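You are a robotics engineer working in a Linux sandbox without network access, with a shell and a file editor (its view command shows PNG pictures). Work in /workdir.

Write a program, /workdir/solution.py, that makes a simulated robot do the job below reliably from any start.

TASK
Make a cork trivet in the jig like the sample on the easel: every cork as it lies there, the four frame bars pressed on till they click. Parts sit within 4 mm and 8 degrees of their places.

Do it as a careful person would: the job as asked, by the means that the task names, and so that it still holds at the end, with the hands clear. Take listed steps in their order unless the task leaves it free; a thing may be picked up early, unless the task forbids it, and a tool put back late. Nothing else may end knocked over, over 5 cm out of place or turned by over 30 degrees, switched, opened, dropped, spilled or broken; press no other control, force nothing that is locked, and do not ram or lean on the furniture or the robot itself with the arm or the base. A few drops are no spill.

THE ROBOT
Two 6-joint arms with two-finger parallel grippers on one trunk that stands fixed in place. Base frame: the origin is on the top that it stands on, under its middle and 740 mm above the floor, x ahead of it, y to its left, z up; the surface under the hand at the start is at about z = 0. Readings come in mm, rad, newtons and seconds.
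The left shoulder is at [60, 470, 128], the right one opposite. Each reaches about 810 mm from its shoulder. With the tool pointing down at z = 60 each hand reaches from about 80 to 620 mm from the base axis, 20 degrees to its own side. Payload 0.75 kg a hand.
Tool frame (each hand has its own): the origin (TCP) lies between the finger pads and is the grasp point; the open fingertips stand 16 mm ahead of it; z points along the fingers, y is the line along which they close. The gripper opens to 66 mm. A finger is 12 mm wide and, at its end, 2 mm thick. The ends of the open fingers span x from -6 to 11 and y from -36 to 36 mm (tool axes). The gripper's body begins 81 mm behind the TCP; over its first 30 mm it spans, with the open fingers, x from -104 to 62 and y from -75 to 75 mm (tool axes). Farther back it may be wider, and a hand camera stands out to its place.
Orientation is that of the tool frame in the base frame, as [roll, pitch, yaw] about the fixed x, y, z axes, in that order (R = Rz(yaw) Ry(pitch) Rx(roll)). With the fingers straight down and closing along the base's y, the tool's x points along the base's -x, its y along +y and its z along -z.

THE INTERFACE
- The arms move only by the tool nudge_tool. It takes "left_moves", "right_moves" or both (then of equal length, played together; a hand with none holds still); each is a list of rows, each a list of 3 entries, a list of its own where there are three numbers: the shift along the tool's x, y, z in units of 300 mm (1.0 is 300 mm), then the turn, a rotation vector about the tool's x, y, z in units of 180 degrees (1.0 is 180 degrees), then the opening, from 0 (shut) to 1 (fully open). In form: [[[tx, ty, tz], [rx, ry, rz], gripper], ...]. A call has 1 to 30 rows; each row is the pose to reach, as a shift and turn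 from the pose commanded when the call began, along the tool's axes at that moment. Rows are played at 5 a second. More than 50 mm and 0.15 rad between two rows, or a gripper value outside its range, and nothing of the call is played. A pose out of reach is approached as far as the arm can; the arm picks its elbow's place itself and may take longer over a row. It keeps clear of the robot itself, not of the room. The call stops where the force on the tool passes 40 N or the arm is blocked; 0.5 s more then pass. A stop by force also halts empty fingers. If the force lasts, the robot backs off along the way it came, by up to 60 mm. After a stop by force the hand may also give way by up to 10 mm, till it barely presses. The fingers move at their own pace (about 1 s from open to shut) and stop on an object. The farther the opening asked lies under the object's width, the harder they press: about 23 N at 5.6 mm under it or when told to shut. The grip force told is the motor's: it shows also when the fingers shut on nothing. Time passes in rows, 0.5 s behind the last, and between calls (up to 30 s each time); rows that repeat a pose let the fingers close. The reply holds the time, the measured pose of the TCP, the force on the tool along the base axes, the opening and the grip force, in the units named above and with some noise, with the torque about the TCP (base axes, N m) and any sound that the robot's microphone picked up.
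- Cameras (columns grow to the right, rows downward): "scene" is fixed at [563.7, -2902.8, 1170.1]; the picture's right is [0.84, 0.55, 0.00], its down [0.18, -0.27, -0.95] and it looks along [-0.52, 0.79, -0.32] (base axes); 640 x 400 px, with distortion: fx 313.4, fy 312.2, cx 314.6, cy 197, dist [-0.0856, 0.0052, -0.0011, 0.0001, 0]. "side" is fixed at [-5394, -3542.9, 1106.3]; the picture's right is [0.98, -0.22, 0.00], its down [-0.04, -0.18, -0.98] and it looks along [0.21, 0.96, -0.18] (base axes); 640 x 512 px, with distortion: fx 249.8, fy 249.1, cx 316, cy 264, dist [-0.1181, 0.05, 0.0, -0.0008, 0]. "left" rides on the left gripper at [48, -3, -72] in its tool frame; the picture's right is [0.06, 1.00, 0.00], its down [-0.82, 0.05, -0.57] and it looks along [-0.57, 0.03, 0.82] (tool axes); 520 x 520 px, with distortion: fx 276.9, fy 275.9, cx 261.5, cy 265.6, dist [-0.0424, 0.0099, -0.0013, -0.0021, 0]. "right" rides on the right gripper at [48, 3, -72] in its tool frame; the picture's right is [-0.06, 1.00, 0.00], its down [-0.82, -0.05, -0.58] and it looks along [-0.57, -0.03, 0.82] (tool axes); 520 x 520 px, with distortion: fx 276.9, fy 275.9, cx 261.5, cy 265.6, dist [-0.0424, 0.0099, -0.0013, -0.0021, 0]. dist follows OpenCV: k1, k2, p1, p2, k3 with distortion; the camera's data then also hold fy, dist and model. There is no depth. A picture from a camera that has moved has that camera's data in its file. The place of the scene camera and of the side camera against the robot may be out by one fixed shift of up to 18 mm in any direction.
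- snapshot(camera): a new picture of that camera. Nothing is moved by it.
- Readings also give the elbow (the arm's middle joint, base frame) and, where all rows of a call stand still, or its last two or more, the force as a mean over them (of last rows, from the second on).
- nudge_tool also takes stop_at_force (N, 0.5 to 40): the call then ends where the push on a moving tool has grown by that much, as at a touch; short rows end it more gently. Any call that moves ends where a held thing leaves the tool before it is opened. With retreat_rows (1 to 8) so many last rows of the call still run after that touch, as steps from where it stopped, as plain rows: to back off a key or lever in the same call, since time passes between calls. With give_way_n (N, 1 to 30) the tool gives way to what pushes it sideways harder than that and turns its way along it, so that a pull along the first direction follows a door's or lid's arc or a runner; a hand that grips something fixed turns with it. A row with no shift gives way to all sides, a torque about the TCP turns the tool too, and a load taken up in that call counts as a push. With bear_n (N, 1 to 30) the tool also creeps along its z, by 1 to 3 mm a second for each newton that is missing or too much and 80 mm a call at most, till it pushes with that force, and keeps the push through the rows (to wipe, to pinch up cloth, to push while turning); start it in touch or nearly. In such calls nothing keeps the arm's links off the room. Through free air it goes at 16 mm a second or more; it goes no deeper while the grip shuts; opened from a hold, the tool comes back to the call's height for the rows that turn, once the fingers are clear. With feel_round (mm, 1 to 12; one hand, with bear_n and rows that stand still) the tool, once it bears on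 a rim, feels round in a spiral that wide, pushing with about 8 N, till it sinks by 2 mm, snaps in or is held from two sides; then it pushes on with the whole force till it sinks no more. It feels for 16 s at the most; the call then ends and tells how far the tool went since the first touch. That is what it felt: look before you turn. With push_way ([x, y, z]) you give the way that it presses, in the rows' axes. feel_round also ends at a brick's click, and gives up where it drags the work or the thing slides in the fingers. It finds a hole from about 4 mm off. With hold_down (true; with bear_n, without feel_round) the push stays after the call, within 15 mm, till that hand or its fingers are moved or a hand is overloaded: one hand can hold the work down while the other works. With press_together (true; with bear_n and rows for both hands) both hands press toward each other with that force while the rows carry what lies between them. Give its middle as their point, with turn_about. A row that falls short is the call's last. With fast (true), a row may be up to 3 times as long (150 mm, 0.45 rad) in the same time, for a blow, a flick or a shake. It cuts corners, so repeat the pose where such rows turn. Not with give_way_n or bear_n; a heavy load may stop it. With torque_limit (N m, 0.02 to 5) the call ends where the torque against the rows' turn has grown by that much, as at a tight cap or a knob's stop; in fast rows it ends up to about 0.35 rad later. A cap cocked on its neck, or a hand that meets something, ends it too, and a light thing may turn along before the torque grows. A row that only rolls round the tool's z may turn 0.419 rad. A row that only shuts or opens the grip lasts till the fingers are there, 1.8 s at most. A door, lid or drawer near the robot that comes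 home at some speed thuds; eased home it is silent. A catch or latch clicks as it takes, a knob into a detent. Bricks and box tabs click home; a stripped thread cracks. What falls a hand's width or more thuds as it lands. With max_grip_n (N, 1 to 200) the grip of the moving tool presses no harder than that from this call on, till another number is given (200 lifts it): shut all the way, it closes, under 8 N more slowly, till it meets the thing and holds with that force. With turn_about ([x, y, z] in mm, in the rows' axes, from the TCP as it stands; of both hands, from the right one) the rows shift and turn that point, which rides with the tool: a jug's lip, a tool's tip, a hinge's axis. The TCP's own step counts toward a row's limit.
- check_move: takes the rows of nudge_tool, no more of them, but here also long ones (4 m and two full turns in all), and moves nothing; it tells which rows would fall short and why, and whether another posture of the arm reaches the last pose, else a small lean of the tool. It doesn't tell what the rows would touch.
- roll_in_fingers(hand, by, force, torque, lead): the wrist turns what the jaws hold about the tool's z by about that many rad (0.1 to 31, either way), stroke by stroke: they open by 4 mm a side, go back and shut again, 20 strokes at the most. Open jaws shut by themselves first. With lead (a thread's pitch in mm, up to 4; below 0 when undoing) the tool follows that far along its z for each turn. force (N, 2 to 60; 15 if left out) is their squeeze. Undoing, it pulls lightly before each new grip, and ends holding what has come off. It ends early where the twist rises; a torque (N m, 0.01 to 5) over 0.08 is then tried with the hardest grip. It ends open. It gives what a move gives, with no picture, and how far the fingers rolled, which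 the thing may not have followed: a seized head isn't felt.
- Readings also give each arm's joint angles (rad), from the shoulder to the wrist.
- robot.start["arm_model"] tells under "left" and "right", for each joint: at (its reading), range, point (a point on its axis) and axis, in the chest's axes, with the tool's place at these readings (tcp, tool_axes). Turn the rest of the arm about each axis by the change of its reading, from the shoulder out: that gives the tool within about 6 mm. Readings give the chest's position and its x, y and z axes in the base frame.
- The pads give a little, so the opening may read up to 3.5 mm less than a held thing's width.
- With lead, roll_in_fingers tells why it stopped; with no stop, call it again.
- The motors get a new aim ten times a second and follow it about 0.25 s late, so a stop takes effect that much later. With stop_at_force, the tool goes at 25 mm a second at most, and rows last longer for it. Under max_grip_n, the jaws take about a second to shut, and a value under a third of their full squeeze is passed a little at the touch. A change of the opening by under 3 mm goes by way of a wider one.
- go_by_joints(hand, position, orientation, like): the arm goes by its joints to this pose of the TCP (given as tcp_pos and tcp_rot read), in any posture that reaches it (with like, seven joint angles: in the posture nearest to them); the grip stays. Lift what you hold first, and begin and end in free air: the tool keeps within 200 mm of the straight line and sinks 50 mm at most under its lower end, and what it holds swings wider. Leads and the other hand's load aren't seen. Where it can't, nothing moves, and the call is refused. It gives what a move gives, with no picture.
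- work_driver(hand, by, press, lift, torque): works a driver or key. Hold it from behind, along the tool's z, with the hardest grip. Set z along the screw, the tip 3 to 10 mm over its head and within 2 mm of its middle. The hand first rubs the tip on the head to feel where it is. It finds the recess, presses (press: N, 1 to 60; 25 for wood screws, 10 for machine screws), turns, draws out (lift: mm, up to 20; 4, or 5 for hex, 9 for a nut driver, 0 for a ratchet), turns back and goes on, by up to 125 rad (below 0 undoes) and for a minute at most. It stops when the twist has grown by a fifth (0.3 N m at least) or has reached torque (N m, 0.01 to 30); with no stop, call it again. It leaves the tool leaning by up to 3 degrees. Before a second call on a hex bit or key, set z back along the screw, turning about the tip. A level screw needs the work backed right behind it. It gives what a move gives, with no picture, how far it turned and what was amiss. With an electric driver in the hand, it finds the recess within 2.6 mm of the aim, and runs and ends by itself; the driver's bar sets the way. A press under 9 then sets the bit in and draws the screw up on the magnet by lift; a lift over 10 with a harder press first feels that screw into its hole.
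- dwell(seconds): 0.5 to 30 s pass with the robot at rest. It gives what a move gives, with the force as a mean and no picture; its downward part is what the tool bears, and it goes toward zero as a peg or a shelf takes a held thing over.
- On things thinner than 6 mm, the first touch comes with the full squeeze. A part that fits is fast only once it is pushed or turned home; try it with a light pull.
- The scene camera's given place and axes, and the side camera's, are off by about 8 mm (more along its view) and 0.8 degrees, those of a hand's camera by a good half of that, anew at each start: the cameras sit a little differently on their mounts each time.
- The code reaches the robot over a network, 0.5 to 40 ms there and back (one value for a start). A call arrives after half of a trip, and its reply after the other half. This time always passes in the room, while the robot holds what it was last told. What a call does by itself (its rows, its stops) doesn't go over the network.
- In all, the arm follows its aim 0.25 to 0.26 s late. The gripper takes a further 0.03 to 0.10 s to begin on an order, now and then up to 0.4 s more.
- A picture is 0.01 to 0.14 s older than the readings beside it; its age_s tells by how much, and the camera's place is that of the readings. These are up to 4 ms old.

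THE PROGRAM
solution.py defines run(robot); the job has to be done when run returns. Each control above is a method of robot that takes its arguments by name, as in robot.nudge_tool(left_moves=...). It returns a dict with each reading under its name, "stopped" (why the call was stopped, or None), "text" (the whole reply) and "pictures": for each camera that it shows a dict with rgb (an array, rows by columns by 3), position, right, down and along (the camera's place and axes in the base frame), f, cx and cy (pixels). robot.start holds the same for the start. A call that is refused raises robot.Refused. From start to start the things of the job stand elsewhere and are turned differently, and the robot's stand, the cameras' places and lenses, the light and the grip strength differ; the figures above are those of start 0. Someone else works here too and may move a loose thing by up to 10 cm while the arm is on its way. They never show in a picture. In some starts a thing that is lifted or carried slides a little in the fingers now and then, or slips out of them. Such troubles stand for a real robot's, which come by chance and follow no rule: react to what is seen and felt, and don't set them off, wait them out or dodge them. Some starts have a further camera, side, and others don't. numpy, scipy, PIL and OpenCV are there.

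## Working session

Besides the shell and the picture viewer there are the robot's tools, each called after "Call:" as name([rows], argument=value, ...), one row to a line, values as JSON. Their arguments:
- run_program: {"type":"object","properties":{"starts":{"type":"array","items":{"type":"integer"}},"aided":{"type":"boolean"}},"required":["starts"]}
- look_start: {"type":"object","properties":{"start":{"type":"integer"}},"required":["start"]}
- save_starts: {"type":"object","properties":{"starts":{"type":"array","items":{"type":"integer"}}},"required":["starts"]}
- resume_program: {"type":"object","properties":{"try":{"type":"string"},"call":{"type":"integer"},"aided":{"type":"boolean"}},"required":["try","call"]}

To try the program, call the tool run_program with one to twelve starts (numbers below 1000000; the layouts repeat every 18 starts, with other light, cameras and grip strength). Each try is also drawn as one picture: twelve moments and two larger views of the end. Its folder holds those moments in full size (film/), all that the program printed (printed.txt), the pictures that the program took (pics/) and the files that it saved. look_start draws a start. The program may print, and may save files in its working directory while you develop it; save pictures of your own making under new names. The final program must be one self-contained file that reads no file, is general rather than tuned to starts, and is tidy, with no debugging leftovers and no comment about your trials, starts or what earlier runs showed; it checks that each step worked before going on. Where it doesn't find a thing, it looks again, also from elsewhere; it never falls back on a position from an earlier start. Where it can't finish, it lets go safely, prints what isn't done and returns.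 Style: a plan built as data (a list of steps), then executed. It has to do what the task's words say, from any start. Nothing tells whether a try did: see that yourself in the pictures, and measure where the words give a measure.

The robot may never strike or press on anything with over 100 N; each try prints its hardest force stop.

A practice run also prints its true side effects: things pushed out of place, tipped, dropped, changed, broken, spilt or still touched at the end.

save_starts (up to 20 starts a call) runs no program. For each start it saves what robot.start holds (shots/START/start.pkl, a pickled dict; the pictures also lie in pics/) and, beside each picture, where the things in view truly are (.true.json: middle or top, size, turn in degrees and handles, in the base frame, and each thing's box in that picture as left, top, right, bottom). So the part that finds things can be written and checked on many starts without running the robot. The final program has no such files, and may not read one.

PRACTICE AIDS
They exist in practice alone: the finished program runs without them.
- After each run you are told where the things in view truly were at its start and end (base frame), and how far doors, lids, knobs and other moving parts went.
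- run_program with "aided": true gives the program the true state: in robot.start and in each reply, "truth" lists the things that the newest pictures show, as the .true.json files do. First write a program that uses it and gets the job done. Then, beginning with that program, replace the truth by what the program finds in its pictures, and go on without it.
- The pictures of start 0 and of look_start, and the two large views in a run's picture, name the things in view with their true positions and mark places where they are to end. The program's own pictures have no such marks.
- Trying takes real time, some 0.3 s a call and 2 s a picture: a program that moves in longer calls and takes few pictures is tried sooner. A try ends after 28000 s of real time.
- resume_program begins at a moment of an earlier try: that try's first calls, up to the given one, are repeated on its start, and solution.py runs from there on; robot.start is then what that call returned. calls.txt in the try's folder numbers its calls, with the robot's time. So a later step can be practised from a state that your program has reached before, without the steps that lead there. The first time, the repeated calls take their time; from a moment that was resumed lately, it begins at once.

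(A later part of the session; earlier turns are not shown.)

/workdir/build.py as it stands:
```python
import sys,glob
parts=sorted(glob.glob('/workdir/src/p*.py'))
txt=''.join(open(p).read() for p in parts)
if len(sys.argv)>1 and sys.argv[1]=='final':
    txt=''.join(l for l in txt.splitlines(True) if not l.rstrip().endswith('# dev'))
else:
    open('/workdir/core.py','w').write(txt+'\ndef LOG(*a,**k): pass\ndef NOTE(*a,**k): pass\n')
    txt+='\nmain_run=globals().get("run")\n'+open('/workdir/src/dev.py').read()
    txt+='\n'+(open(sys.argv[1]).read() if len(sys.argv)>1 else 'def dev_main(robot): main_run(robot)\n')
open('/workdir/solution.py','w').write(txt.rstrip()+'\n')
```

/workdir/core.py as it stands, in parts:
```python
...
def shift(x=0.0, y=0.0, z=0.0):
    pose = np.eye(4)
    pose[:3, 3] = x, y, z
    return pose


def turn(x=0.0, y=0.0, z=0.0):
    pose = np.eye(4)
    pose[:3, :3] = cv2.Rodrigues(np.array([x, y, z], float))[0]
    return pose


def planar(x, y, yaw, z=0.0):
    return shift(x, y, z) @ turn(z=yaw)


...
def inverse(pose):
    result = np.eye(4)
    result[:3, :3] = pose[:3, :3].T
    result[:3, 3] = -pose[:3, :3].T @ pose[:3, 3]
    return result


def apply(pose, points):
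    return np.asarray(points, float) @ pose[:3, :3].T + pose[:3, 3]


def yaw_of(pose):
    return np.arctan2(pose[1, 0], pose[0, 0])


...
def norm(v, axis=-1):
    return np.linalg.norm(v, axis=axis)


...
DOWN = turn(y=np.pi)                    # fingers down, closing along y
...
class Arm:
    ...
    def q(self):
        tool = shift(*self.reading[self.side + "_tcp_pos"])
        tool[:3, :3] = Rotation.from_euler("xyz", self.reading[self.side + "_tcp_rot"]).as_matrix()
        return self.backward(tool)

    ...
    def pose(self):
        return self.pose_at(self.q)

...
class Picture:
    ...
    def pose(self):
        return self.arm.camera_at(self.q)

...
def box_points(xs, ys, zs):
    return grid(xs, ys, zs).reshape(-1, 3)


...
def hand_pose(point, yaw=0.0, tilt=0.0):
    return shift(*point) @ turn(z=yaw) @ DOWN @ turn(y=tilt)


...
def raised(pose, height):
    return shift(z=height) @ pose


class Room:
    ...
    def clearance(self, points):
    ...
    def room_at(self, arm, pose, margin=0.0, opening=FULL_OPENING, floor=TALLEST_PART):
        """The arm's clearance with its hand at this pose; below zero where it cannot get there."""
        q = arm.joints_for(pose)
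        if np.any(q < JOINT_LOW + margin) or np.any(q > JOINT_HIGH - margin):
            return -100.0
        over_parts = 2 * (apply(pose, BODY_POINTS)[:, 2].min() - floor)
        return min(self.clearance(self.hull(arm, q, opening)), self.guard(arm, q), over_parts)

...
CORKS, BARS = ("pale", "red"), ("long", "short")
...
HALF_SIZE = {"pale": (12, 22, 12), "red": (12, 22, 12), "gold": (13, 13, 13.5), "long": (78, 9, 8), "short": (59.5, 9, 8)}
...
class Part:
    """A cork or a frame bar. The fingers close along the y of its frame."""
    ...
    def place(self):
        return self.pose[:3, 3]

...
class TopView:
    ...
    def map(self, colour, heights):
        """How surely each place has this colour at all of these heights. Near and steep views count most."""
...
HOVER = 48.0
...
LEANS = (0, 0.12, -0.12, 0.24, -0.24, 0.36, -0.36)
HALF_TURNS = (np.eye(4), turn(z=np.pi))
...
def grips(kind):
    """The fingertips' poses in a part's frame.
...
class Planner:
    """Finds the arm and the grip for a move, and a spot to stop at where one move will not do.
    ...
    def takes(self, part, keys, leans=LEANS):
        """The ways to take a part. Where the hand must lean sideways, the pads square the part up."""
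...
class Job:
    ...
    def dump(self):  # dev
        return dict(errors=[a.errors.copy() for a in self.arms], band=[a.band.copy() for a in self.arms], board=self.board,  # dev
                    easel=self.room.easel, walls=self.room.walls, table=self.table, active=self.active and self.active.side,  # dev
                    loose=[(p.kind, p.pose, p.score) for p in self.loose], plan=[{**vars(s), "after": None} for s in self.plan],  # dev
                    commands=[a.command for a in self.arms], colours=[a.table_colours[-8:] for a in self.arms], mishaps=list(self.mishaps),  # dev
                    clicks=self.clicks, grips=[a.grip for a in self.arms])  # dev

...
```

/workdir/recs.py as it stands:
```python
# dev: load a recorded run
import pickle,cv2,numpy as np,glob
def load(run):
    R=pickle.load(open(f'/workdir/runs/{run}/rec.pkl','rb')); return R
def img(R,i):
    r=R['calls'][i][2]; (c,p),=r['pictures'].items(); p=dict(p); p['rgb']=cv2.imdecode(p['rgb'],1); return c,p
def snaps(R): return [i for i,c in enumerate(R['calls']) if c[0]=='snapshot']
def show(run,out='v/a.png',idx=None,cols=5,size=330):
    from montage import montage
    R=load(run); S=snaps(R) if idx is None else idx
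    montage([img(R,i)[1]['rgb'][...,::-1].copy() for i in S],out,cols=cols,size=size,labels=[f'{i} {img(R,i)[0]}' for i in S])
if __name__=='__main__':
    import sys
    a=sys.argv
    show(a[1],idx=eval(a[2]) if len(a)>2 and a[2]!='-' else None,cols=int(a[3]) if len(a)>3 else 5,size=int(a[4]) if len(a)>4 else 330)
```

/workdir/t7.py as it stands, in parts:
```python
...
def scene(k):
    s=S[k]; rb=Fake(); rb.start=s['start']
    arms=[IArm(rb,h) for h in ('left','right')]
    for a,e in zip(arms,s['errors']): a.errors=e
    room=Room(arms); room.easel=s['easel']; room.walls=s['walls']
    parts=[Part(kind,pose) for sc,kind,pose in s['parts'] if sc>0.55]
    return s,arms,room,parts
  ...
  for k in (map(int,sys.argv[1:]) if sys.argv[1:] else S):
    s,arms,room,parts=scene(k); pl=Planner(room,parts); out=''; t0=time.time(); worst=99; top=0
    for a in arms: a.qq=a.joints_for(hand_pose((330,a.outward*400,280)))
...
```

View /workdir/v/a.png

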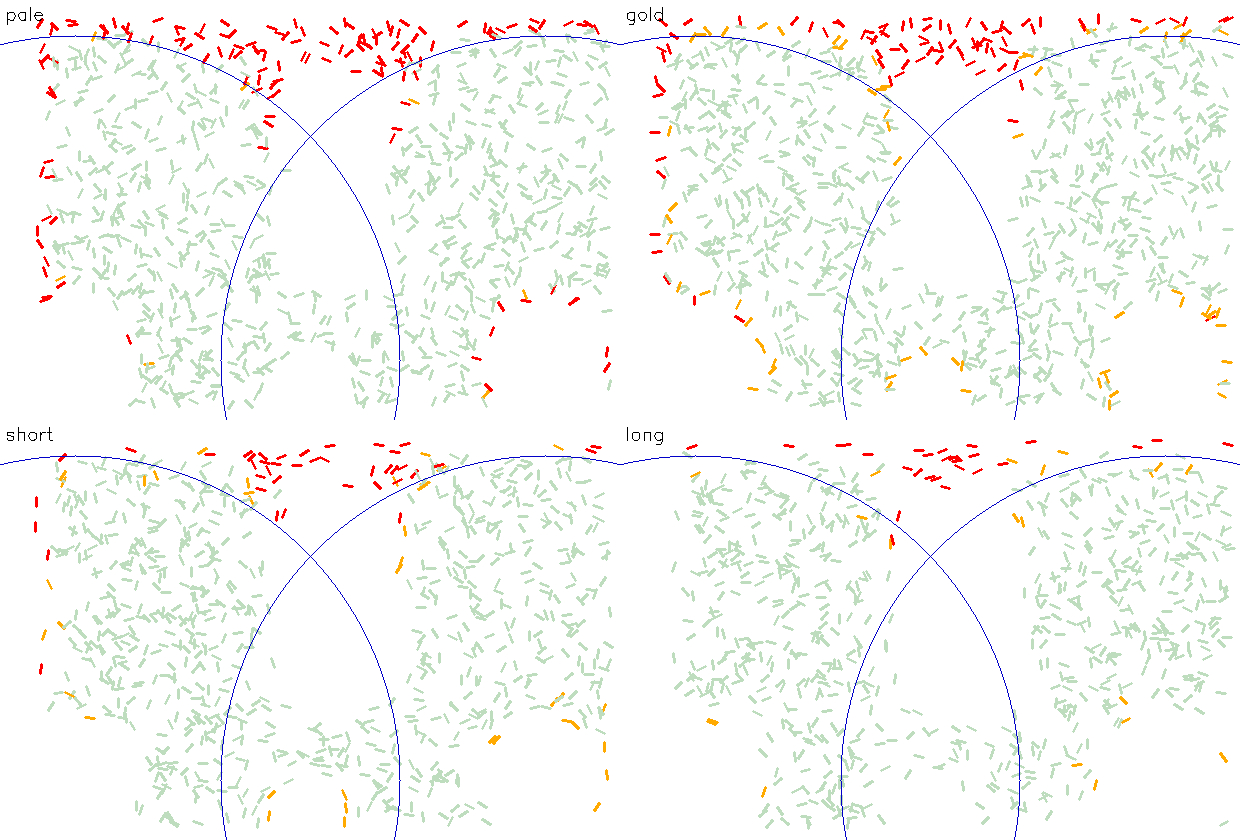

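```bash
cd /workdir; sed -i 's/pl=Planner(room,parts)/pl=Planner(room,lambda: parts)/' t7.py; (python t7.py 0 1 2 3 4 5 6 7 8 > v/o1.txt 2>&1 & python t7.py 9 10 11 12 13 14 15 16 17 > v/o2.txt 2>&1; wait); cat v/o1.txt v/o2.txt | sed 's/\[[lr][0-9.]*\]//g' | cut -c1-200; python build.py
```

```text
0  pL1.1 pL0.8 pL1.9 sR0.1 sR2.5~>(372,-208) sR0.1 lL0.5 lL0.2 clear 15 top 91 4s
1  rL0.8 sR0.2>(132,-16) sL0.1 sR0.2 lL0.5 lL0.1 clear 18 top 90 4s
2  rR1.5 sL1.6 sR0.2 lL0.5 lL0.2 clear 21 top 91 2s
3  rL1.1 rR0.7 rR0.6 rR0.7 pL0.7 pL0.7 sL0.6 sR0.4 lL0.2 lL0.2 clear 19 top 91 2s
4  rR0.1>(132,-16) rR0.6 sR0.0>(132,8) sL0.1 sR0.1 lL0.8 lL0.7 clear 15 top 90 4s
5  rL0.7 sR0.1>(156,8) sL0.1 sR0.1 lL0.1 lL0.1 clear 21 top 99 3s
6  rR0.0>(156,8) sR0.0>(156,56) sL0.1 sR0.1 lL0.3 lL0.2 clear 19 top 89 4s
7  rL1.1 rR0.7 rR0.5 rR0.7 gR0.8 sR0.4>(156,8) sL0.0 sR0.4 lL0.4 lL0.1 clear 21 top 99 4s
8  pL1.0 sR0.4 sR0.9 lL0.0 lL0.2 clear 16 top 90 2s
9  rR0.0>(180,56) gR1.1 sR0.1>(156,8) sL0.1 sR0.2 lL2.0 lL0.2 clear 7 top 81 4s
10  pL1.1 pL0.8 pL0.0>(156,8) sR0.1 sR0.2 lL1.5 lL0.3 clear 10 top 91 3s
11  pL1.1 pL0.9 pL0.0>(156,8) sR0.4 sR0.1 lL1.0 lL0.3 clear 19 top 91 3s
12  gR1.6 sR0.2 sR0.1 lL0.2 lL0.9~ clear 12 top 74 2s
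13  rR0.0>(180,8) gR0.6 sR0.0>(156,56) sL0.1 sR0.1 lL0.0 lL0.1 clear 21 top 98 4s
14  sR0.9 sR0.1 lL0.1 lL0.9 clear 19 top 90 2s
15  rL1.8 sR0.0>(156,8) sL0.1 sR0.2 lL0.0 lL1.2 clear 21 top 134 3s
16  rR0.7 rR0.6 rR0.7 gR0.9 sR0.6>(156,8) sL0.0 sR0.5 lL1.4 lL0.2 clear 19 top 98 3s
17  pL0.7 sR1.5 sR0.1 lL0.1 lL0.2 clear 10 top 90 2s
```

Call:
run_program(starts=[0,7,13,15,16,17], aided=true)

```text
start 0: the program ran to its end; ended at 773 s after 519 calls; force stops 0; side effects: none; picture: runs/027_start0/film.png
truly, at the start (base frame, mm): pale cork middle [304.0, 147.0, 18.0], turned 21.0 degrees; red cork middle [249.0, -292.0, 18.0], turned -13.0 degrees; pale cork middle [281.0, 207.0, 18.0], turned 21.0 degrees; pale cork middle [258.0, 267.0, 18.0], turned 21.0 degrees; red cork middle [264.0, -230.0, 18.0], turned -13.0 degrees; pale cork middle [236.0, 327.0, 18.0], turned 21.0 degrees; pale cork middle [252.0, 127.0, 18.0], turned 21.0 degrees; pale cork middle [229.0, 187.0, 18.0], turned 21.0 degrees; long frame bar middle [486.0, 343.0, 8.0], turned -20.0 degrees; long frame bar middle [483.0, 201.0, 8.0], turned 137.0 degrees; short frame bar middle [664.0, -230.0, 8.0], turned -138.0 degrees; short frame bar middle [374.0, -298.0, 8.0], turned -35.0 degrees; trivet board middle [320.0, -50.0, 12.0], turned -90.0 degrees; sample trivet middle [539.0, -46.0, 98.0], turned -101.0 degrees; cork rest middle [244.0, 227.0, 5.0], turned -69.0 degrees; cork rest middle [230.0, -255.0, 5.0], turned -103.0 degrees
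truly, at the end (base frame, mm): pale cork middle [367.0, -13.0, 20.0], turned 0.0 degrees; red cork middle [297.0, -86.0, 20.0], turned 0.0 degrees; pale cork middle [357.0, -97.0, 20.0], turned -91.0 degrees; pale cork middle [283.0, -52.0, 20.0], turned -90.0 degrees; red cork middle [343.0, -13.0, 20.0], turned 0.0 degrees; pale cork middle [358.0, -48.0, 20.0], turned -90.0 degrees; pale cork middle [283.0, -3.0, 20.0], turned 89.0 degrees; red cork middle [358.0, -72.0, 20.0], turned -90.0 degrees; pale cork middle [273.0, -86.0, 20.0], turned 0.0 degrees; pale cork middle [318.0, -13.0, 20.0], turned 0.0 degrees; red cork middle [283.0, -28.0, 20.0], turned 90.0 degrees; pale cork middle [321.0, -86.0, 20.0], turned 180.0 degrees; gold capped cork middle [321.0, -49.0, 22.0], turned 126.0 degrees; long frame bar middle [251.0, -50.0, 16.0], turned 89.0 degrees; long frame bar middle [389.0, -50.0, 16.0], turned 90.0 degrees; short frame bar middle [320.0, -119.0, 16.0], turned 89.0 degrees
Trouble with setting the left bar on its pegs: the right arm fell short: stopped in row 9 (right hand): the held thing left the tool; the commanded pose is now the measured one.
Trouble with setting the near bar on its pegs: the left arm fell short: stopped in row 5 (left hand): the held thing left the tool; the commanded pose is now the measured one.
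The trivet is finished.

start 7: the program ran to its end; ended at 703 s after 465 calls; force stops 0; side effects: none; picture: runs/027_start7/film.png
truly, at the start (base frame, mm): pale cork middle [307.0, 308.0, 18.0], turned 8.0 degrees; red cork middle [346.0, -203.0, 18.0], turned -21.0 degrees; pale cork middle [298.0, 371.0, 18.0], turned 8.0 degrees; pale cork middle [289.0, 435.0, 18.0], turned 8.0 degrees; red cork middle [369.0, -144.0, 18.0], turned -21.0 degrees; pale cork middle [280.0, 498.0, 18.0], turned 8.0 degrees; pale cork middle [251.0, 300.0, 18.0], turned 8.0 degrees; red cork middle [293.0, -183.0, 18.0], turned -21.0 degrees; pale cork middle [242.0, 363.0, 18.0], turned 8.0 degrees; pale cork middle [233.0, 427.0, 18.0], turned 8.0 degrees; red cork middle [316.0, -124.0, 18.0], turned -21.0 degrees; pale cork middle [224.0, 490.0, 18.0], turned 8.0 degrees; gold capped cork middle [441.0, -186.0, 14.0], turned -145.0 degrees; long frame bar middle [423.0, 400.0, 8.0], turned -112.0 degrees; long frame bar middle [588.0, 373.0, 8.0], turned 155.0 degrees; short frame bar middle [515.0, -179.0, 8.0], turned 180.0 degrees
truly, at the end (base frame, mm): pale cork middle [368.0, 137.0, 20.0], turned 180.0 degrees; red cork middle [358.0, 77.0, 20.0], turned 90.0 degrees; pale cork middle [358.0, 53.0, 20.0], turned -90.0 degrees; pale cork middle [319.0, 136.0, 20.0], turned -180.0 degrees; red cork middle [284.0, 122.0, 20.0], turned 90.0 degrees; pale cork middle [323.0, 63.0, 20.0], turned 180.0 degrees; pale cork middle [284.0, 146.0, 20.0], turned 90.0 degrees; red cork middle [298.0, 63.0, 20.0], turned 0.0 degrees; pale cork middle [274.0, 63.0, 20.0], turned 0.0 degrees; pale cork middle [284.0, 98.0, 20.0], turned -90.0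 degrees; red cork middle [344.0, 137.0, 20.0], turned 0.0 degrees; pale cork middle [358.0, 102.0, 20.0], turned -90.0 degrees; gold capped cork middle [320.0, 100.0, 22.0], turned 51.0 degrees; long frame bar middle [390.0, 99.0, 16.0], turned 90.0 degrees; long frame bar middle [252.0, 99.0, 16.0], turned -90.0 degrees; short frame bar middle [321.0, 30.0, 16.0], turned -90.0 degrees
The trivet is finished.

start 13: the program ran to its end; ended at 703 s after 476 calls; force stops 0; side effects: none; picture: runs/027_start13/film.png
truly, at the start (base frame, mm): pale cork middle [293.0, 234.0, 18.0], turned -11.0 degrees; red cork middle [408.0, -238.0, 18.0], turned 21.0 degrees; pale cork middle [305.0, 297.0, 18.0], turned -11.0 degrees; pale cork middle [318.0, 359.0, 18.0], turned -11.0 degrees; red cork middle [385.0, -178.0, 18.0], turned 21.0 degrees; pale cork middle [330.0, 422.0, 18.0], turned -11.0 degrees; pale cork middle [238.0, 245.0, 18.0], turned -11.0 degrees; red cork middle [355.0, -257.0, 18.0], turned 21.0 degrees; pale cork middle [250.0, 307.0, 18.0], turned -11.0 degrees; pale cork middle [263.0, 370.0, 18.0], turned -11.0 degrees; red cork middle [333.0, -197.0, 18.0], turned 21.0 degrees; pale cork middle [275.0, 433.0, 18.0], turned -11.0 degrees; gold capped cork middle [491.0, -158.0, 14.0], turned 60.0 degrees; long frame bar middle [469.0, 230.0, 8.0], turned -56.0 degrees; long frame bar middle [603.0, 350.0, 8.0], turned 15.0 degrees; short frame bar middle [295.0, -352.0, 8.0], turned -118.0 degrees
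truly, at the end (base frame, mm): pale cork middle [367.0, 87.0, 20.0], turned 0.0 degrees; red cork middle [358.0, 27.0, 20.0], turned 90.0 degrees; pale cork middle [274.0, 13.0, 20.0], turned 0.0 degrees; pale cork middle [319.0, 86.0, 20.0], turned -180.0 degrees; red cork middle [342.0, 87.0, 20.0], turned -180.0 degrees; pale cork middle [322.0, 13.0, 20.0], turned 180.0 degrees; pale cork middle [283.0, 96.0, 20.0], turned 90.0 degrees; red cork middle [298.0, 13.0, 20.0], turned -180.0 degrees; pale cork middle [358.0, 3.0, 20.0], turned -90.0 degrees; pale cork middle [283.0, 48.0, 20.0], turned -90.0 degrees; red cork middle [283.0, 72.0, 20.0], turned 90.0 degrees; pale cork middle [357.0, 52.0, 20.0], turned -90.0 degrees; gold capped cork middle [321.0, 50.0, 22.0], turned 45.0 degrees; long frame bar middle [389.0, 49.0, 16.0], turned -90.0 degrees; long frame bar middle [251.0, 49.0, 16.0], turned 90.0 degrees; short frame bar middle [320.0, -20.0, 16.0], turned 89.0 degrees
The trivet is finished.

start 15: the program ran to its end; ended at 741 s after 507 calls; force stops 0; side effects: none; picture: runs/027_start15/film.png
truly, at the start (base frame, mm): pale cork middle [335.0, 251.0, 18.0], turned -14.0 degrees; red cork middle [226.0, -210.0, 18.0], turned -9.0 degrees; pale cork middle [350.0, 313.0, 18.0], turned -14.0 degrees; pale cork middle [365.0, 376.0, 18.0], turned -14.0 degrees; red cork middle [236.0, -147.0, 18.0], turned -9.0 degrees; pale cork middle [381.0, 438.0, 18.0], turned -14.0 degrees; pale cork middle [280.0, 265.0, 18.0], turned -14.0 degrees; red cork middle [171.0, -201.0, 18.0], turned -9.0 degrees; pale cork middle [296.0, 327.0, 18.0], turned -14.0 degrees; pale cork middle [311.0, 389.0, 18.0], turned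 -14.0 degrees; red cork middle [181.0, -138.0, 18.0], turned -9.0 degrees; pale cork middle [326.0, 451.0, 18.0], turned -14.0 degrees; gold capped cork middle [344.0, -309.0, 14.0], turned -90.0 degrees; long frame bar middle [622.0, 223.0, 8.0], turned 76.0 degrees; long frame bar middle [503.0, 288.0, 8.0], turned -56.0 degrees; short frame bar middle [229.0, -376.0, 8.0], turned 0.0 degrees
truly, at the end (base frame, mm): pale cork middle [368.0, 87.0, 20.0], turned 0.0 degrees; red cork middle [299.0, 12.0, 20.0], turned 179.0 degrees; pale cork middle [274.0, 12.0, 20.0], turned 0.0 degrees; pale cork middle [318.0, 86.0, 20.0], turned 0.0 degrees; red cork middle [344.0, 86.0, 20.0], turned -180.0 degrees; pale cork middle [322.0, 12.0, 20.0], turned 0.0 degrees; pale cork middle [285.0, 96.0, 20.0], turned -90.0 degrees; red cork middle [359.0, 26.0, 20.0], turned 90.0 degrees; pale cork middle [359.0, 2.0, 20.0], turned -90.0 degrees; pale cork middle [284.0, 47.0, 20.0], turned 90.0 degrees; red cork middle [285.0, 71.0, 20.0], turned 90.0 degrees; pale cork middle [359.0, 52.0, 20.0], turned -90.0 degrees; gold capped cork middle [320.0, 47.0, 22.0], turned 106.0 degrees; long frame bar middle [252.0, 49.0, 16.0], turned -90.0 degrees; long frame bar middle [390.0, 49.0, 16.0], turned -90.0 degrees; short frame bar middle [321.0, -20.0, 16.0], turned 90.0 degrees
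Trouble with setting the right bar on its pegs: the part is not where it was.
The trivet is finished.

start 16: the program ran to its end; ended at 3369 s after 1443 calls; force stops 0; side effects: none; picture: runs/027_start16/film.png
truly, at the start (base frame, mm): pale cork middle [357.0, 249.0, 18.0], turned 15.0 degrees; red cork middle [333.0, -158.0, 18.0], turned -29.0 degrees; pale cork middle [341.0, 311.0, 18.0], turned 15.0 degrees; pale cork middle [324.0, 373.0, 18.0], turned 15.0 degrees; red cork middle [364.0, -102.0, 18.0], turned -29.0 degrees; pale cork middle [307.0, 434.0, 18.0], turned 15.0 degrees; pale cork middle [303.0, 234.0, 18.0], turned 15.0 degrees; red cork middle [284.0, -131.0, 18.0], turned -29.0 degrees; pale cork middle [287.0, 296.0, 18.0], turned 15.0 degrees; pale cork middle [270.0, 358.0, 18.0], turned 15.0 degrees; red cork middle [315.0, -75.0, 18.0], turned -29.0 degrees; pale cork middle [253.0, 420.0, 18.0], turned 15.0 degrees; long frame bar middle [567.0, 318.0, 8.0], turned -88.0 degrees; long frame bar middle [498.0, 373.0, 8.0], turned -110.0 degrees; short frame bar middle [498.0, -171.0, 8.0], turned -98.0 degrees; short frame bar middle [578.0, -74.0, 8.0], turned 108.0 degrees
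truly, at the end (base frame, mm): pale cork middle [368.0, 136.0, 20.0], turned 180.0 degrees; red cork middle [357.0, 77.0, 20.0], turned 90.0 degrees; pale cork middle [357.0, 52.0, 20.0], turned -91.0 degrees; pale cork middle [284.0, 97.0, 20.0], turned 90.0 degrees; red cork middle [284.0, 122.0, 20.0], turned 90.0 degrees; pale cork middle [358.0, 100.0, 20.0], turned 90.0 degrees; pale cork middle [284.0, 146.0, 20.0], turned -90.0 degrees; red cork middle [298.0, 60.0, 20.0], turned 0.0 degrees; pale cork middle [273.0, 61.0, 20.0], turned 0.0 degrees; pale cork middle [319.0, 136.0, 20.0], turned 0.0 degrees; red cork middle [344.0, 136.0, 20.0], turned 180.0 degrees; pale cork middle [322.0, 60.0, 20.0], turned 0.0 degrees; gold capped cork middle [319.0, 100.0, 22.0], turned 142.0 degrees; long frame bar middle [390.0, 99.0, 16.0], turned -90.0 degrees; long frame bar middle [252.0, 99.0, 16.0], turned 90.0 degrees; short frame bar middle [321.0, 168.0, 16.0], turned 90.0 degrees
Trouble with setting the right bar on its pegs: no such part could be got at.
Trouble with setting the right bar on its pegs: no such part could be got at.
Trouble with setting the right bar on its pegs: no such part is to be found.
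Trouble with setting the right bar on its pegs: no such part is to be found.
Trouble with setting the right bar on its pegs: no such part is to be found.
Not done: setting the right bar on its pegs; pressing the right bar home.

start 17: the program ran to its end; ended at 754 s after 505 calls; force stops 0; side effects: none; picture: runs/027_start17/film.png
truly, at the start (base frame, mm): pale cork middle [281.0, 214.0, 18.0], turned 9.0 degrees; red cork middle [299.0, -316.0, 18.0], turned -33.0 degrees; pale cork middle [271.0, 277.0, 18.0], turned 9.0 degrees; pale cork middle [261.0, 340.0, 18.0], turned 9.0 degrees; red cork middle [334.0, -263.0, 18.0], turned -33.0 degrees; pale cork middle [251.0, 404.0, 18.0], turned 9.0 degrees; pale cork middle [225.0, 205.0, 18.0], turned 9.0 degrees; red cork middle [252.0, -285.0, 18.0], turned -33.0 degrees; pale cork middle [216.0, 269.0, 18.0], turned 9.0 degrees; pale cork middle [206.0, 332.0, 18.0], turned 9.0 degrees; red cork middle [287.0, -232.0, 18.0], turned -33.0 degrees; pale cork middle [196.0, 395.0, 18.0], turned 9.0 degrees; gold capped cork middle [206.0, -151.0, 14.0], turned 44.0 degrees; long frame bar middle [547.0, 249.0, 8.0], turned 93.0 degrees; long frame bar middle [349.0, 326.0, 8.0], turned 91.0 degrees; short frame bar middle [304.0, -425.0, 8.0], turned -92.0 degrees
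truly, at the end (base frame, mm): pale cork middle [317.0, 35.0, 20.0], turned 0.0 degrees; red cork middle [308.0, -23.0, 20.0], turned -90.0 degrees; pale cork middle [308.0, -48.0, 20.0], turned -90.0 degrees; pale cork middle [268.0, 35.0, 20.0], turned 0.0 degrees; red cork middle [233.0, 22.0, 20.0], turned -90.0 degrees; pale cork middle [308.0, 1.0, 20.0], turned 90.0 degrees; pale cork middle [233.0, 46.0, 20.0], turned 90.0 degrees; red cork middle [248.0, -37.0, 20.0], turned 180.0 degrees; pale cork middle [224.0, -37.0, 20.0], turned 180.0 degrees; pale cork middle [233.0, -3.0, 20.0], turned -90.0 degrees; red cork middle [293.0, 35.0, 20.0], turned 0.0 degrees; pale cork middle [272.0, -37.0, 20.0], turned 0.0 degrees; gold capped cork middle [272.0, 0.0, 22.0], turned 28.0 degrees; long frame bar middle [339.0, -1.0, 16.0], turned 90.0 degrees; long frame bar middle [202.0, -1.0, 16.0], turned -90.0 degrees; short frame bar middle [270.0, -70.0, 16.0], turned 90.0 degrees
The trivet is finished.
```

```bash
cd /workdir; cp -r src src_027; for s in 0 7 13 15 16 17; do echo "== $s $(tail -1 runs/027_start$s/log.txt) | $(grep 'bar at' runs/027_start$s/log.txt | awk '{printf "%s:%s ", $5,$NF}')"; done; grep "STEP setting\| move \|TROUBLE\|noted\|replan" runs/027_start16/log.txt | awk 'NR==1||/STEP setting the right/{f++} f>=2||NR==1' | sed 's/  */ /g' | cut -c1-260 | head -30
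```

```text
== 0 [518 773s] real 950.47 cpu 39.69 | 1.30:11.55 1.30:8.16 1.30:12.06 1.30:10.68 
== 7 [464 703s] real 862.87 cpu 31.60 | 1.30:9.49 1.30:7.59 1.30:10.62 1.30:8.11 
== 13 [475 703s] real 861.38 cpu 33.72 | 1.30:9.65 1.30:10.30 1.30:8.03 1.30:8.13 
== 15 [506 741s] real 917.85 cpu 37.41 | 1.30:9.42 1.30:7.62 1.30:8.02 1.30:9.50 
== 16 [1442 3369s] real 3869.78 cpu 689.00 | 1.30:9.88 1.30:8.33 1.30:8.73 
== 17 [504 754s] real 977.40 cpu 32.28 | 1.30:14.63 2.00:14.79 1.30:8.32 1.30:28.53 2.00:20.02 1.30:7.61 1.30:8.82 1.30:7.69 
[43 71s] noted r(281,-130)89 r(311,-76)88 r(329,-160)87 g(206,-340)87 r(362,-103)86 s(575,-76)84 l(500,371)82 p(287,299)80 p(305,233)79 s(494,-172)78 p(254,425)77 p(359,248)75 p(272,359)75 p(311,437)74 l(566,314)74 p(344,311)69 p(326,374)67
[349 529s] STEP setting the right bar on its pegs short
[351 531s] noted s(559,-20)94
[351 531s] move none [559. -19.9 8. ] 0.94
[353 534s] noted s(559,-20)55
[355 539s] noted s(559,-20)55 g(383,-92)48
[357 544s] noted s(559,-20)55
[360 555s] noted s(559,-18)55
[360 555s] move none [559. -19.9 8. ] 0.55
[362 558s] noted s(559,-18)55
[364 565s] noted s(557,-18)55
[366 571s] noted s(559,-16)55
[369 582s] noted s(559,-18)55
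[384 604s] noted s(557,-19)55 l(500,371)81 l(566,314)75
[387 616s] noted 
[389 621s] noted 
[391 626s] noted 
[394 637s] noted 
[405 665s] noted 
[407 670s] noted 
[409 676s] noted 
[411 681s] noted 
[415 697s] noted 
[417 704s] noted 
[419 709s] noted 
[421 714s] noted 
[424 727s] noted 
[426 732s] noted 
[428 737s] noted 
[430 742s] noted 
```

```bash
cd /workdir; grep "plan " runs/027_start16/log.txt; grep "STEP setting\| move \|TROUBLE\|replan" runs/027_start16/log.txt | awk '/STEP setting/{f++} f' | head -6 | cut -c1-120; python -c "
from recs import *
R=load('027_start16')
for i in (351,353): print([(t['name'],t['centre'],t['yaw']) for t in R['calls'][i][2]['truth'] if 'short' in t['name'] or 'sample' in t['name'] or 'easel' in t['name']])
show('027_start16',idx=[351,353,355,357],cols=4,size=400)"
```

```text
[43 71s] plan rrrrppppppppgssllllss [317.85  99.48] [506. 116.]
[305 454s] STEP setting the left bar on its pegs short
[305 454s]   move right 0.57 False [575.  -75.9   8. ] 0.84
[308 462s]   move none [559.  -17.9   8. ] 0.74
[308 462s]   move right 0.03 False [ 494.  -171.9    8. ] 0.78
[324 486s]   move left 0.05 True [156.   8.   8.] 1.00
[349 529s] STEP setting the right bar on its pegs short
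[('short frame bar', [321.0, 168.0, 17.0], 90.0), ('short frame bar', [560.0, -16.0, 8.0], 90.0), ('sample trivet', [524.0, 120.0, 98.0], -86.0)]
[('short frame bar', [321.0, 168.0, 17.0], 90.0), ('short frame bar', [560.0, -16.0, 8.0], 90.0), ('sample trivet', [524.0, 120.0, 98.0], -86.0)]
```

View /workdir/v/a.png

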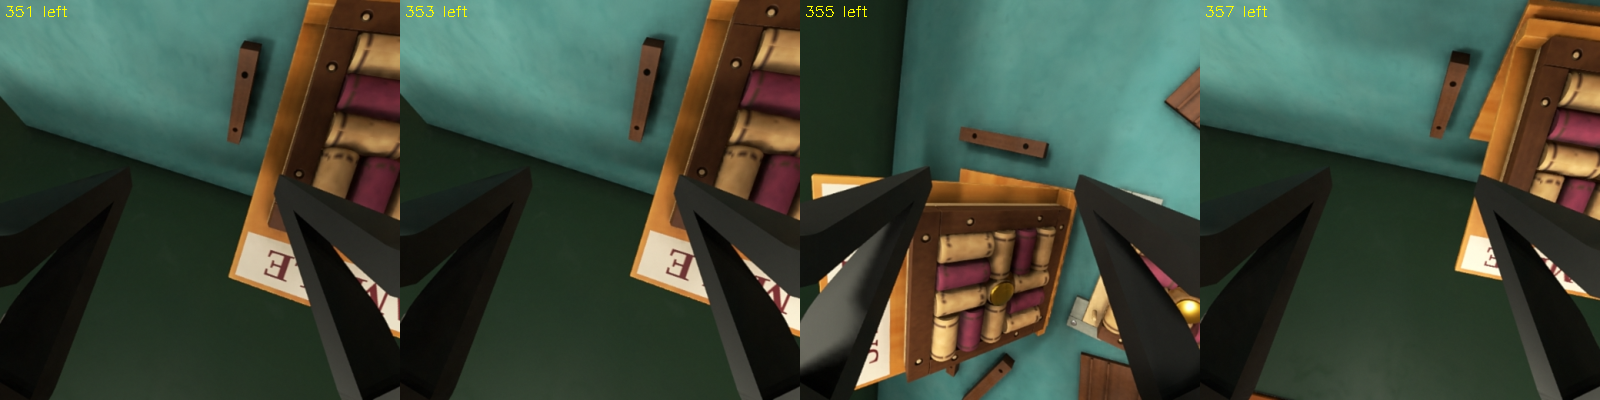

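```bash
cd /workdir; cat > y6.py <<'E'
# Monte Carlo: parts moved by 4..10 cm; which last resorts reach them
import sys,t7,core,pickle
from core import *
from multiprocessing import Pool
import collections
def anyway(room,poses,least,opening):
    for arm in room.arms:
        for h in poses:
            if norm(arm.shoulder[:2]-h[:2,3])<820 and room.room_at(arm,h,0.02,opening)>least and room.room_at(arm,raised(h,HOVER),0.02)>least: return True
    return False
def grasp_poses(p,tilts,leans):
    if p.kind in CORKS: base=[p.pose@s@DOWN for s in HALF_TURNS]
    elif p.kind=='gold': base=[p.pose@shift(z=4)@turn(z=k*np.pi/6)@DOWN for k in range(12)]
    else: base=[p.pose@shift(x,0,0)@s@DOWN for x in (-HALF_SIZE[p.kind][0]+10,0,HALF_SIZE[p.kind][0]-10) for s in HALF_TURNS]
    return [raised(b@turn(y=t)@turn(x=l),2) for b in base for t in tilts for l in leans]
def one(k):
    s,arms,room,parts=t7.scene(k); rng=np.random.default_rng(k); pl=Planner(room,lambda:[]); res=[]
    for p in parts:
        for _ in range(4 if p.kind in CORKS else 40):
            r,a=rng.uniform(40,100),rng.uniform(0,7); q=Part(p.kind,planar(p.place[0]+r*np.cos(a),p.place[1]+r*np.sin(a),yaw_of(p.pose)+rng.uniform(-.5,.5),HALF_SIZE[p.kind][2]))
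            pts=apply(q.pose,box_points(np.linspace(-1,1,5)*HALF_SIZE[p.kind][0],[-HALF_SIZE[p.kind][1],HALF_SIZE[p.kind][1]],[-5]))
            if room.clearance(pts)<8 or np.abs(apply(inverse(s['board']),pts)[:,:2]).max(1).min()<100: continue
            near=sorted(arms,key=lambda a:norm(a.shoulder[:2]-q.place[:2]))
            if any(pl.takes(q,[(arm,g)]) for arm in near for g in range(len(grips(q.kind)))): v=0
            elif anyway(room,grasp_poses(q,np.arange(-.9,.91,.15),LEANS),6,q.opening): v=1
            elif anyway(room,grasp_poses(q,np.arange(-.9,.91,.15),LEANS+(.46,-.46)),0,q.opening): v=2
            elif anyway(room,[hand_pose(apply(q.pose,[x*(HALF_SIZE[p.kind][0]-8),0,HALF_SIZE[p.kind][2]]),yw,t) for x in (-1,0,1) for yw in np.arange(24)*np.pi/12 for t in np.arange(-1.05,1.06,.15)],6,0): v=3
            else: v=4
            res.append((k,p.kind,v,q.pose))
    return res
if __name__=='__main__':
    with Pool(2) as P: R=sum(P.map(one,list(t7.S)),[])
    pickle.dump(R,open('moved.pkl','wb'))
    for kind in HALF_SIZE: print(kind,sorted(collections.Counter(r[2] for r in R if r[1]==kind).items()))
E
time python y6.py; sed -n '/STEP setting the right/,/STEP setting the far/p' runs/027_start17/log.txt | grep "measure\|bar at" | cut -c1-140 | sed 's/  */ /g' | head -12;  sed -n '/STEP setting the right/,/TROUBLE/p' runs/027_start15/log.txt | grep "measure\| move \|TROUBLE" | cut -c1-140 | sed 's/  */ /g' | head -6
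```

```text
pale [(0, 541), (1, 1), (2, 1)]
red [(0, 282)]
gold [(0, 638), (1, 1), (2, 1)]
long [(0, 1305), (2, 4), (3, 2), (4, 2)]
short [(0, 1252), (1, 2), (2, 13), (3, 3), (4, 5)]
[374 536s] measure short 1 [1. 1. nan 1. 0.83 1. ] [ 1.61 0.67 -4.34 0. 0. -0.04]
[376 537s] measure short 1 [ 1. 1. nan 1. 1. 1.] [ 0.06 0.22 -0.5 -0. 0. -0. ]
[381 543s] measure short 1 [1. 1. nan 1. 1. 0.96] [-1.31 -0.07 -0.43 0. 0.01 0. ]
[385 551s] measure short 4 [0.97 0.98 nan 1. 0.83 0.83] [ 0.24 0. -1.5 -0. 0.04 -0. ]
[388 553s] measure short 1 [0.8 1. nan 1. 0.79 0.92] [-0.31 -0.02 0.24 -0. -0. -0. ]
[394 568s] measure short 10 [0.95 0.97 1. 1. 0.88 1. ] [-1.03 0.51 8.68 -0. -0.23 0.01]
[394 568s] bar at 1.30 [-3.66 0.21 20.67 -0.02 -0.23 -0. ] 28.53
[397 580s] measure short 8 [0.93 1. 1. 1. 0.92 1. ] [ 0.54 0.11 5.1 -0. -0.17 0.01]
[397 580s] bar at 2.00 [ 0.51 -0.38 14.32 -0.01 -0.16 0.01] 20.02
[400 583s] measure short 1 [0.95 0.95 0.92 1. 0.88 1. ] [-0.03 -0.1 -0.16 -0. 0.01 -0. ]
[404 588s] measure short 1 [0.9 1. 1. 1. 0.67 1. ] [-0.01 -0.06 -0.09 -0. 0. -0. ]
[409 602s] measure short 1 [0.9 1. 1. 1. 0.88 1. ] [-0.04 -0.08 0.05 -0. 0. 0. ]
[365 519s] move right 0.16 True [ 224. -376.93 8. ] 0.89
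[368 526s] measure short 1 [ 1. 1. 1. nan 1. 1.] [ 0.08 -0.53 -1.03 -0. 0. 0.01]
[370 528s] measure short 5 [ 0. 0. 0. nan 0. 0.] [0. 0. 0. 0. 0. 0.]
[370 528s] TROUBLE the part is not where it was
[371 529s] move right 0.86 True [ 224.03 -375.34 6.97] 1.00
[373 530s] measure short 5 [ 0. 0. 0. nan 0. 0.] [0. 0. 0. 0. 0. 0.]
real	0m35.927s
user	1m1.686s
sys	0m0.328s
```

```bash
cd /workdir; wc -l src/*.py; cat src/p8*.py
```

```text
    28 src/dev.py
    80 src/p1_geometry.py
   217 src/p2_arm.py
   180 src/p3_pictures.py
   148 src/p4_board.py
   125 src/p5_room.py
   228 src/p6_search.py
   170 src/p7_closeups.py
    99 src/p7s_strays.py
   184 src/p8_plans.py
   599 src/p9_job.py
  2058 total
# ---------------------------------------------------------------------------- choosing grips

HOVER = 48.0
TILTS = (0, 0.15, -0.15, 0.3, -0.3, 0.45, -0.45, 0.6, -0.6)
LEANS = (0, 0.12, -0.12, 0.24, -0.24, 0.36, -0.36)
HALF_TURNS = (np.eye(4), turn(z=np.pi))
# A bar is held near its top and off its middle, where a cork's round side leaves room for a finger.
BAR_GRIP = shift(-30, 0, -0.5)
TIPPING = 0.83                          # leant this far, a bar that lay on its side falls flat
AWKWARD = 2.0


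@dataclass
class Move:
    """How one arm takes a part to a goal."""
    cost: float
    arm: Arm
    part: Part
    grip: np.ndarray                    # the fingertips' pose on the part as it lies
    held: np.ndarray                    # the part's pose in the fingers once they are shut
    goal: np.ndarray
    final: bool

    @property
    def taking(self):
        return self.part.pose @ self.grip


def alike(kind, pose, turns):
    """The poses in which a part looks the same as in this one."""
    rolls = TILTS if kind in CORKS else (0,)
    return [pose @ spin @ turn(y=roll) for spin in turns for roll in rolls]


def ways_to_lie(kind, pose):
    return alike(kind, pose, [turn(z=k * np.pi / 6) for k in range(12)] if kind == "gold" else HALF_TURNS)


def ways_to_sit(kind, pose):
    return alike(kind, pose, QUARTERS if kind == "gold" else HALF_TURNS if kind in CORKS else HALF_TURNS[:1])


@cache
def grips(kind):
    """The fingertips' poses in a part's frame.

    A bar has four sets: in the second the camera sees only a part of it, and the last two, by
    its end, only serve to fetch it nearer.
    """
    if kind in CORKS:
        return [DOWN @ shift(z=3)]
    by_end = shift(14 - HALF_SIZE[kind][0], 0, -0.5)
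    places = [shift(z=4)] if kind == "gold" else [place @ half for place in (BAR_GRIP, by_end) for half in HALF_TURNS]
    return [place @ DOWN @ turn(y=tilt) for place in places for tilt in TILTS]


def fingertips(hand, opening):
    return apply(hand, box_points([-5, 5], [-opening / 2 - 2, opening / 2 + 2], [0]))


def angle_between(a, b):
    return norm(to_twist(inverse(a) @ b)[3:])


class Planner:
    """Finds the arm and the grip for a move, and a spot to stop at where one move will not do.

    Ways to take or to put a part are dicts: for an arm and the number of a grip, they give
    the least effort and the hand's pose that has it.
    """

    def __init__(self, room, things):
        self.room, self.things = room, things
        self.failures = []              # the arms and poses at which something went wrong

    def effort(self, arm, pose, opening, floor=TALLEST_PART):
        """How awkward it is to come down on this pose of the hand; infinite where it cannot be done."""
        room = self.room.room_at(arm, pose, 0.02, opening, floor)
        if room > 6:
            room = min(room, self.room.room_at(arm, raised(pose, HOVER), 0.02))
        if room <= 6:
            return np.inf
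        q = arm.joints_for(pose)
        failures = sum(arm is other and norm((pose - failed)[:2, 3]) < 20 and angle_between(pose, failed) < 0.25
                       for other, failed in self.failures)
        return 4 * (1 + pose[2, 2]) + max(0, 1 - room / 25) + 1.5 * max(0, 1 - q[2]) + 0.03 * abs(q[5]) + 0.7 * failures

    def effort_to_take(self, arm, part, hand):
        """The effort of a pose at which the open fingers must also miss the table and the other parts."""
        hand = raised(hand, max(0, HALF_SIZE[part.kind][2] - part.place[2]))    # the arm's errors can make it seem sunk
        fingers = fingertips(hand, part.opening)
        effort = self.effort(arm, hand, part.opening) if fingers[:, 2].min() > 1 else np.inf
        if np.isfinite(effort):
            depths = [(other.place[2] + HALF_SIZE[other.kind][2] - fingers[:, 2]) * other.covers(fingers, 1)
                      for other in self.things() if other is not part and norm(other.place - hand[:3, 3]) < 110]
            effort += 0.4 * np.max(depths, initial=0)
        return effort

    def takes(self, part, keys, leans=LEANS):
        """The ways to take a part. Where the hand must lean sideways, the pads square the part up."""
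        ways, holds = {}, grips(part.kind)
        for (arm, k), lean in itertools.product(keys, leans):
            if ways.get((arm, k), [np.inf])[0] > 0.5 + 3 * abs(lean):
                for pose in ways_to_lie(part.kind, part.pose):
                    hand = pose @ holds[k] @ turn(x=lean)
                    hand = raised(hand, np.clip(2 - fingertips(hand, part.opening)[:, 2].min(), 0, 3))
                    effort = self.effort_to_take(arm, part, hand) + 3 * abs(lean)
                    if effort < ways.get((arm, k), [np.inf])[0]:
                        ways[arm, k] = effort, hand
        return ways

    def puts(self, kind, poses, keys):
        ways, holds = {}, grips(kind)
        for (arm, k), pose in itertools.product(keys, poses):
            effort = self.effort(arm, pose @ holds[k], Part(kind, pose).opening) + 0.6 * (k // len(TILTS))
            if effort < ways.get((arm, k), [np.inf])[0]:
                ways[arm, k] = effort, pose @ holds[k]
        return ways

    @staticmethod
    def join(part, takes, puts, final):
        """The best move from these ways to take and to put, or None."""
        moves = []
        for arm, k in [key for key in takes if key in puts]:
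            (to_take, taking), (to_put, putting), held = takes[arm, k], puts[arm, k], inverse(grips(part.kind)[k])
            moves.append(Move(to_take + to_put * (1.5 if final else 1), arm, part, inverse(part.pose) @ taking, held, putting @ held, final))
        return min(moves, key=lambda move: move.cost, default=None)

    def first_move(self, part, goal, free_spots):
        """The move that takes a part to its goal or, failing that, to a spot from which it can get there."""
        kind = part.kind
        keys = list(itertools.product(self.room.arms, range(len(grips(kind)))))
        puts = self.puts(kind, ways_to_sit(kind, goal), [key for key in keys if key[1] < 2 * len(TILTS)])
        move = None if part.rough else self.join(part, self.takes(part, puts, LEANS[:3]), puts, True)
        if move is not None and move.cost < AWKWARD:
            return move
        takes = self.takes(part, keys)

        def awkwardness(spot):
            reach = [min(abs(norm(arm.shoulder[:2] - spot[:2, 3]) - 420) for arm, _ in ways) for ways in (takes, puts)]
            return 3 * max(reach) + norm(spot[:2, 3] - part.place[:2]) + norm(spot[:2, 3] - goal[:2, 3])

        options = [] if move is None else [(move.cost - 1.0, move)]
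        for spot in sorted(free_spots(kind), key=awkwardness)[:400] if takes and puts else []:
            there = Part(kind, spot)
            onward = self.join(there, self.takes(there, puts, [0]), puts, True)
            first = onward and self.join(part, takes, self.puts(kind, alike(kind, spot, HALF_TURNS), takes), False)
            if first:
                options.append((first.cost + onward.cost, first))
            if len(options) >= 8:
                break
        return min(options, key=lambda option: option[0], default=(0, None))[1]

    def nearest_spot(self, arm, spots):
        """The nearest of these spots at which the arm can lay down its load as it holds it."""
        for spot in sorted(spots, key=lambda spot: norm((spot - arm.pose)[:2, 3])):
            for pose in alike(arm.load.kind, spot, HALF_TURNS):
                if self.effort(arm, pose @ inverse(arm.load.pose), FULL_OPENING) < AWKWARD:
                    return pose
        raise Trouble("there is no room to lay the part down")

    def tipping_spot(self, arm, spots):
        """The nearest pose at these spots in which the arm can stand its bar on an edge, or None."""
        for spot in sorted(spots, key=lambda spot: norm((spot - arm.pose)[:2, 3]))[:600]:
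            for half, lean in itertools.product(HALF_TURNS, (TIPPING, -TIPPING)):
                pose = raised(spot, 3) @ half @ turn(x=lean)
                hand = pose @ inverse(arm.load.pose)
                body = apply(hand, BODY_POINTS)
                if self.effort(arm, hand, arm.load.opening, 8) < AWKWARD + 1.5 and not any(
                        other.covers(body[body[:, 2] < TALLEST_PART + 5], 30).any() for other in self.things()):
                    return pose
        return None

    def pressing(self, point, active):
        """The arm and the pose with which to press on a point."""
        poses = [hand_pose(point, k * np.pi / 6, tilt) for k in range(12) for tilt in TILTS[:5]]
        costs = {(arm, k): self.effort(arm, pose, 0) + (0.1 * angle_between(arm.pose, pose) if arm is active else 1)
                 for arm in self.room.arms for k, pose in enumerate(poses)}
        arm, k = min(costs, key=costs.get)
        if np.isinf(costs[arm, k]):
            raise Trouble("neither arm can press there")
        return arm, poses[k]
```

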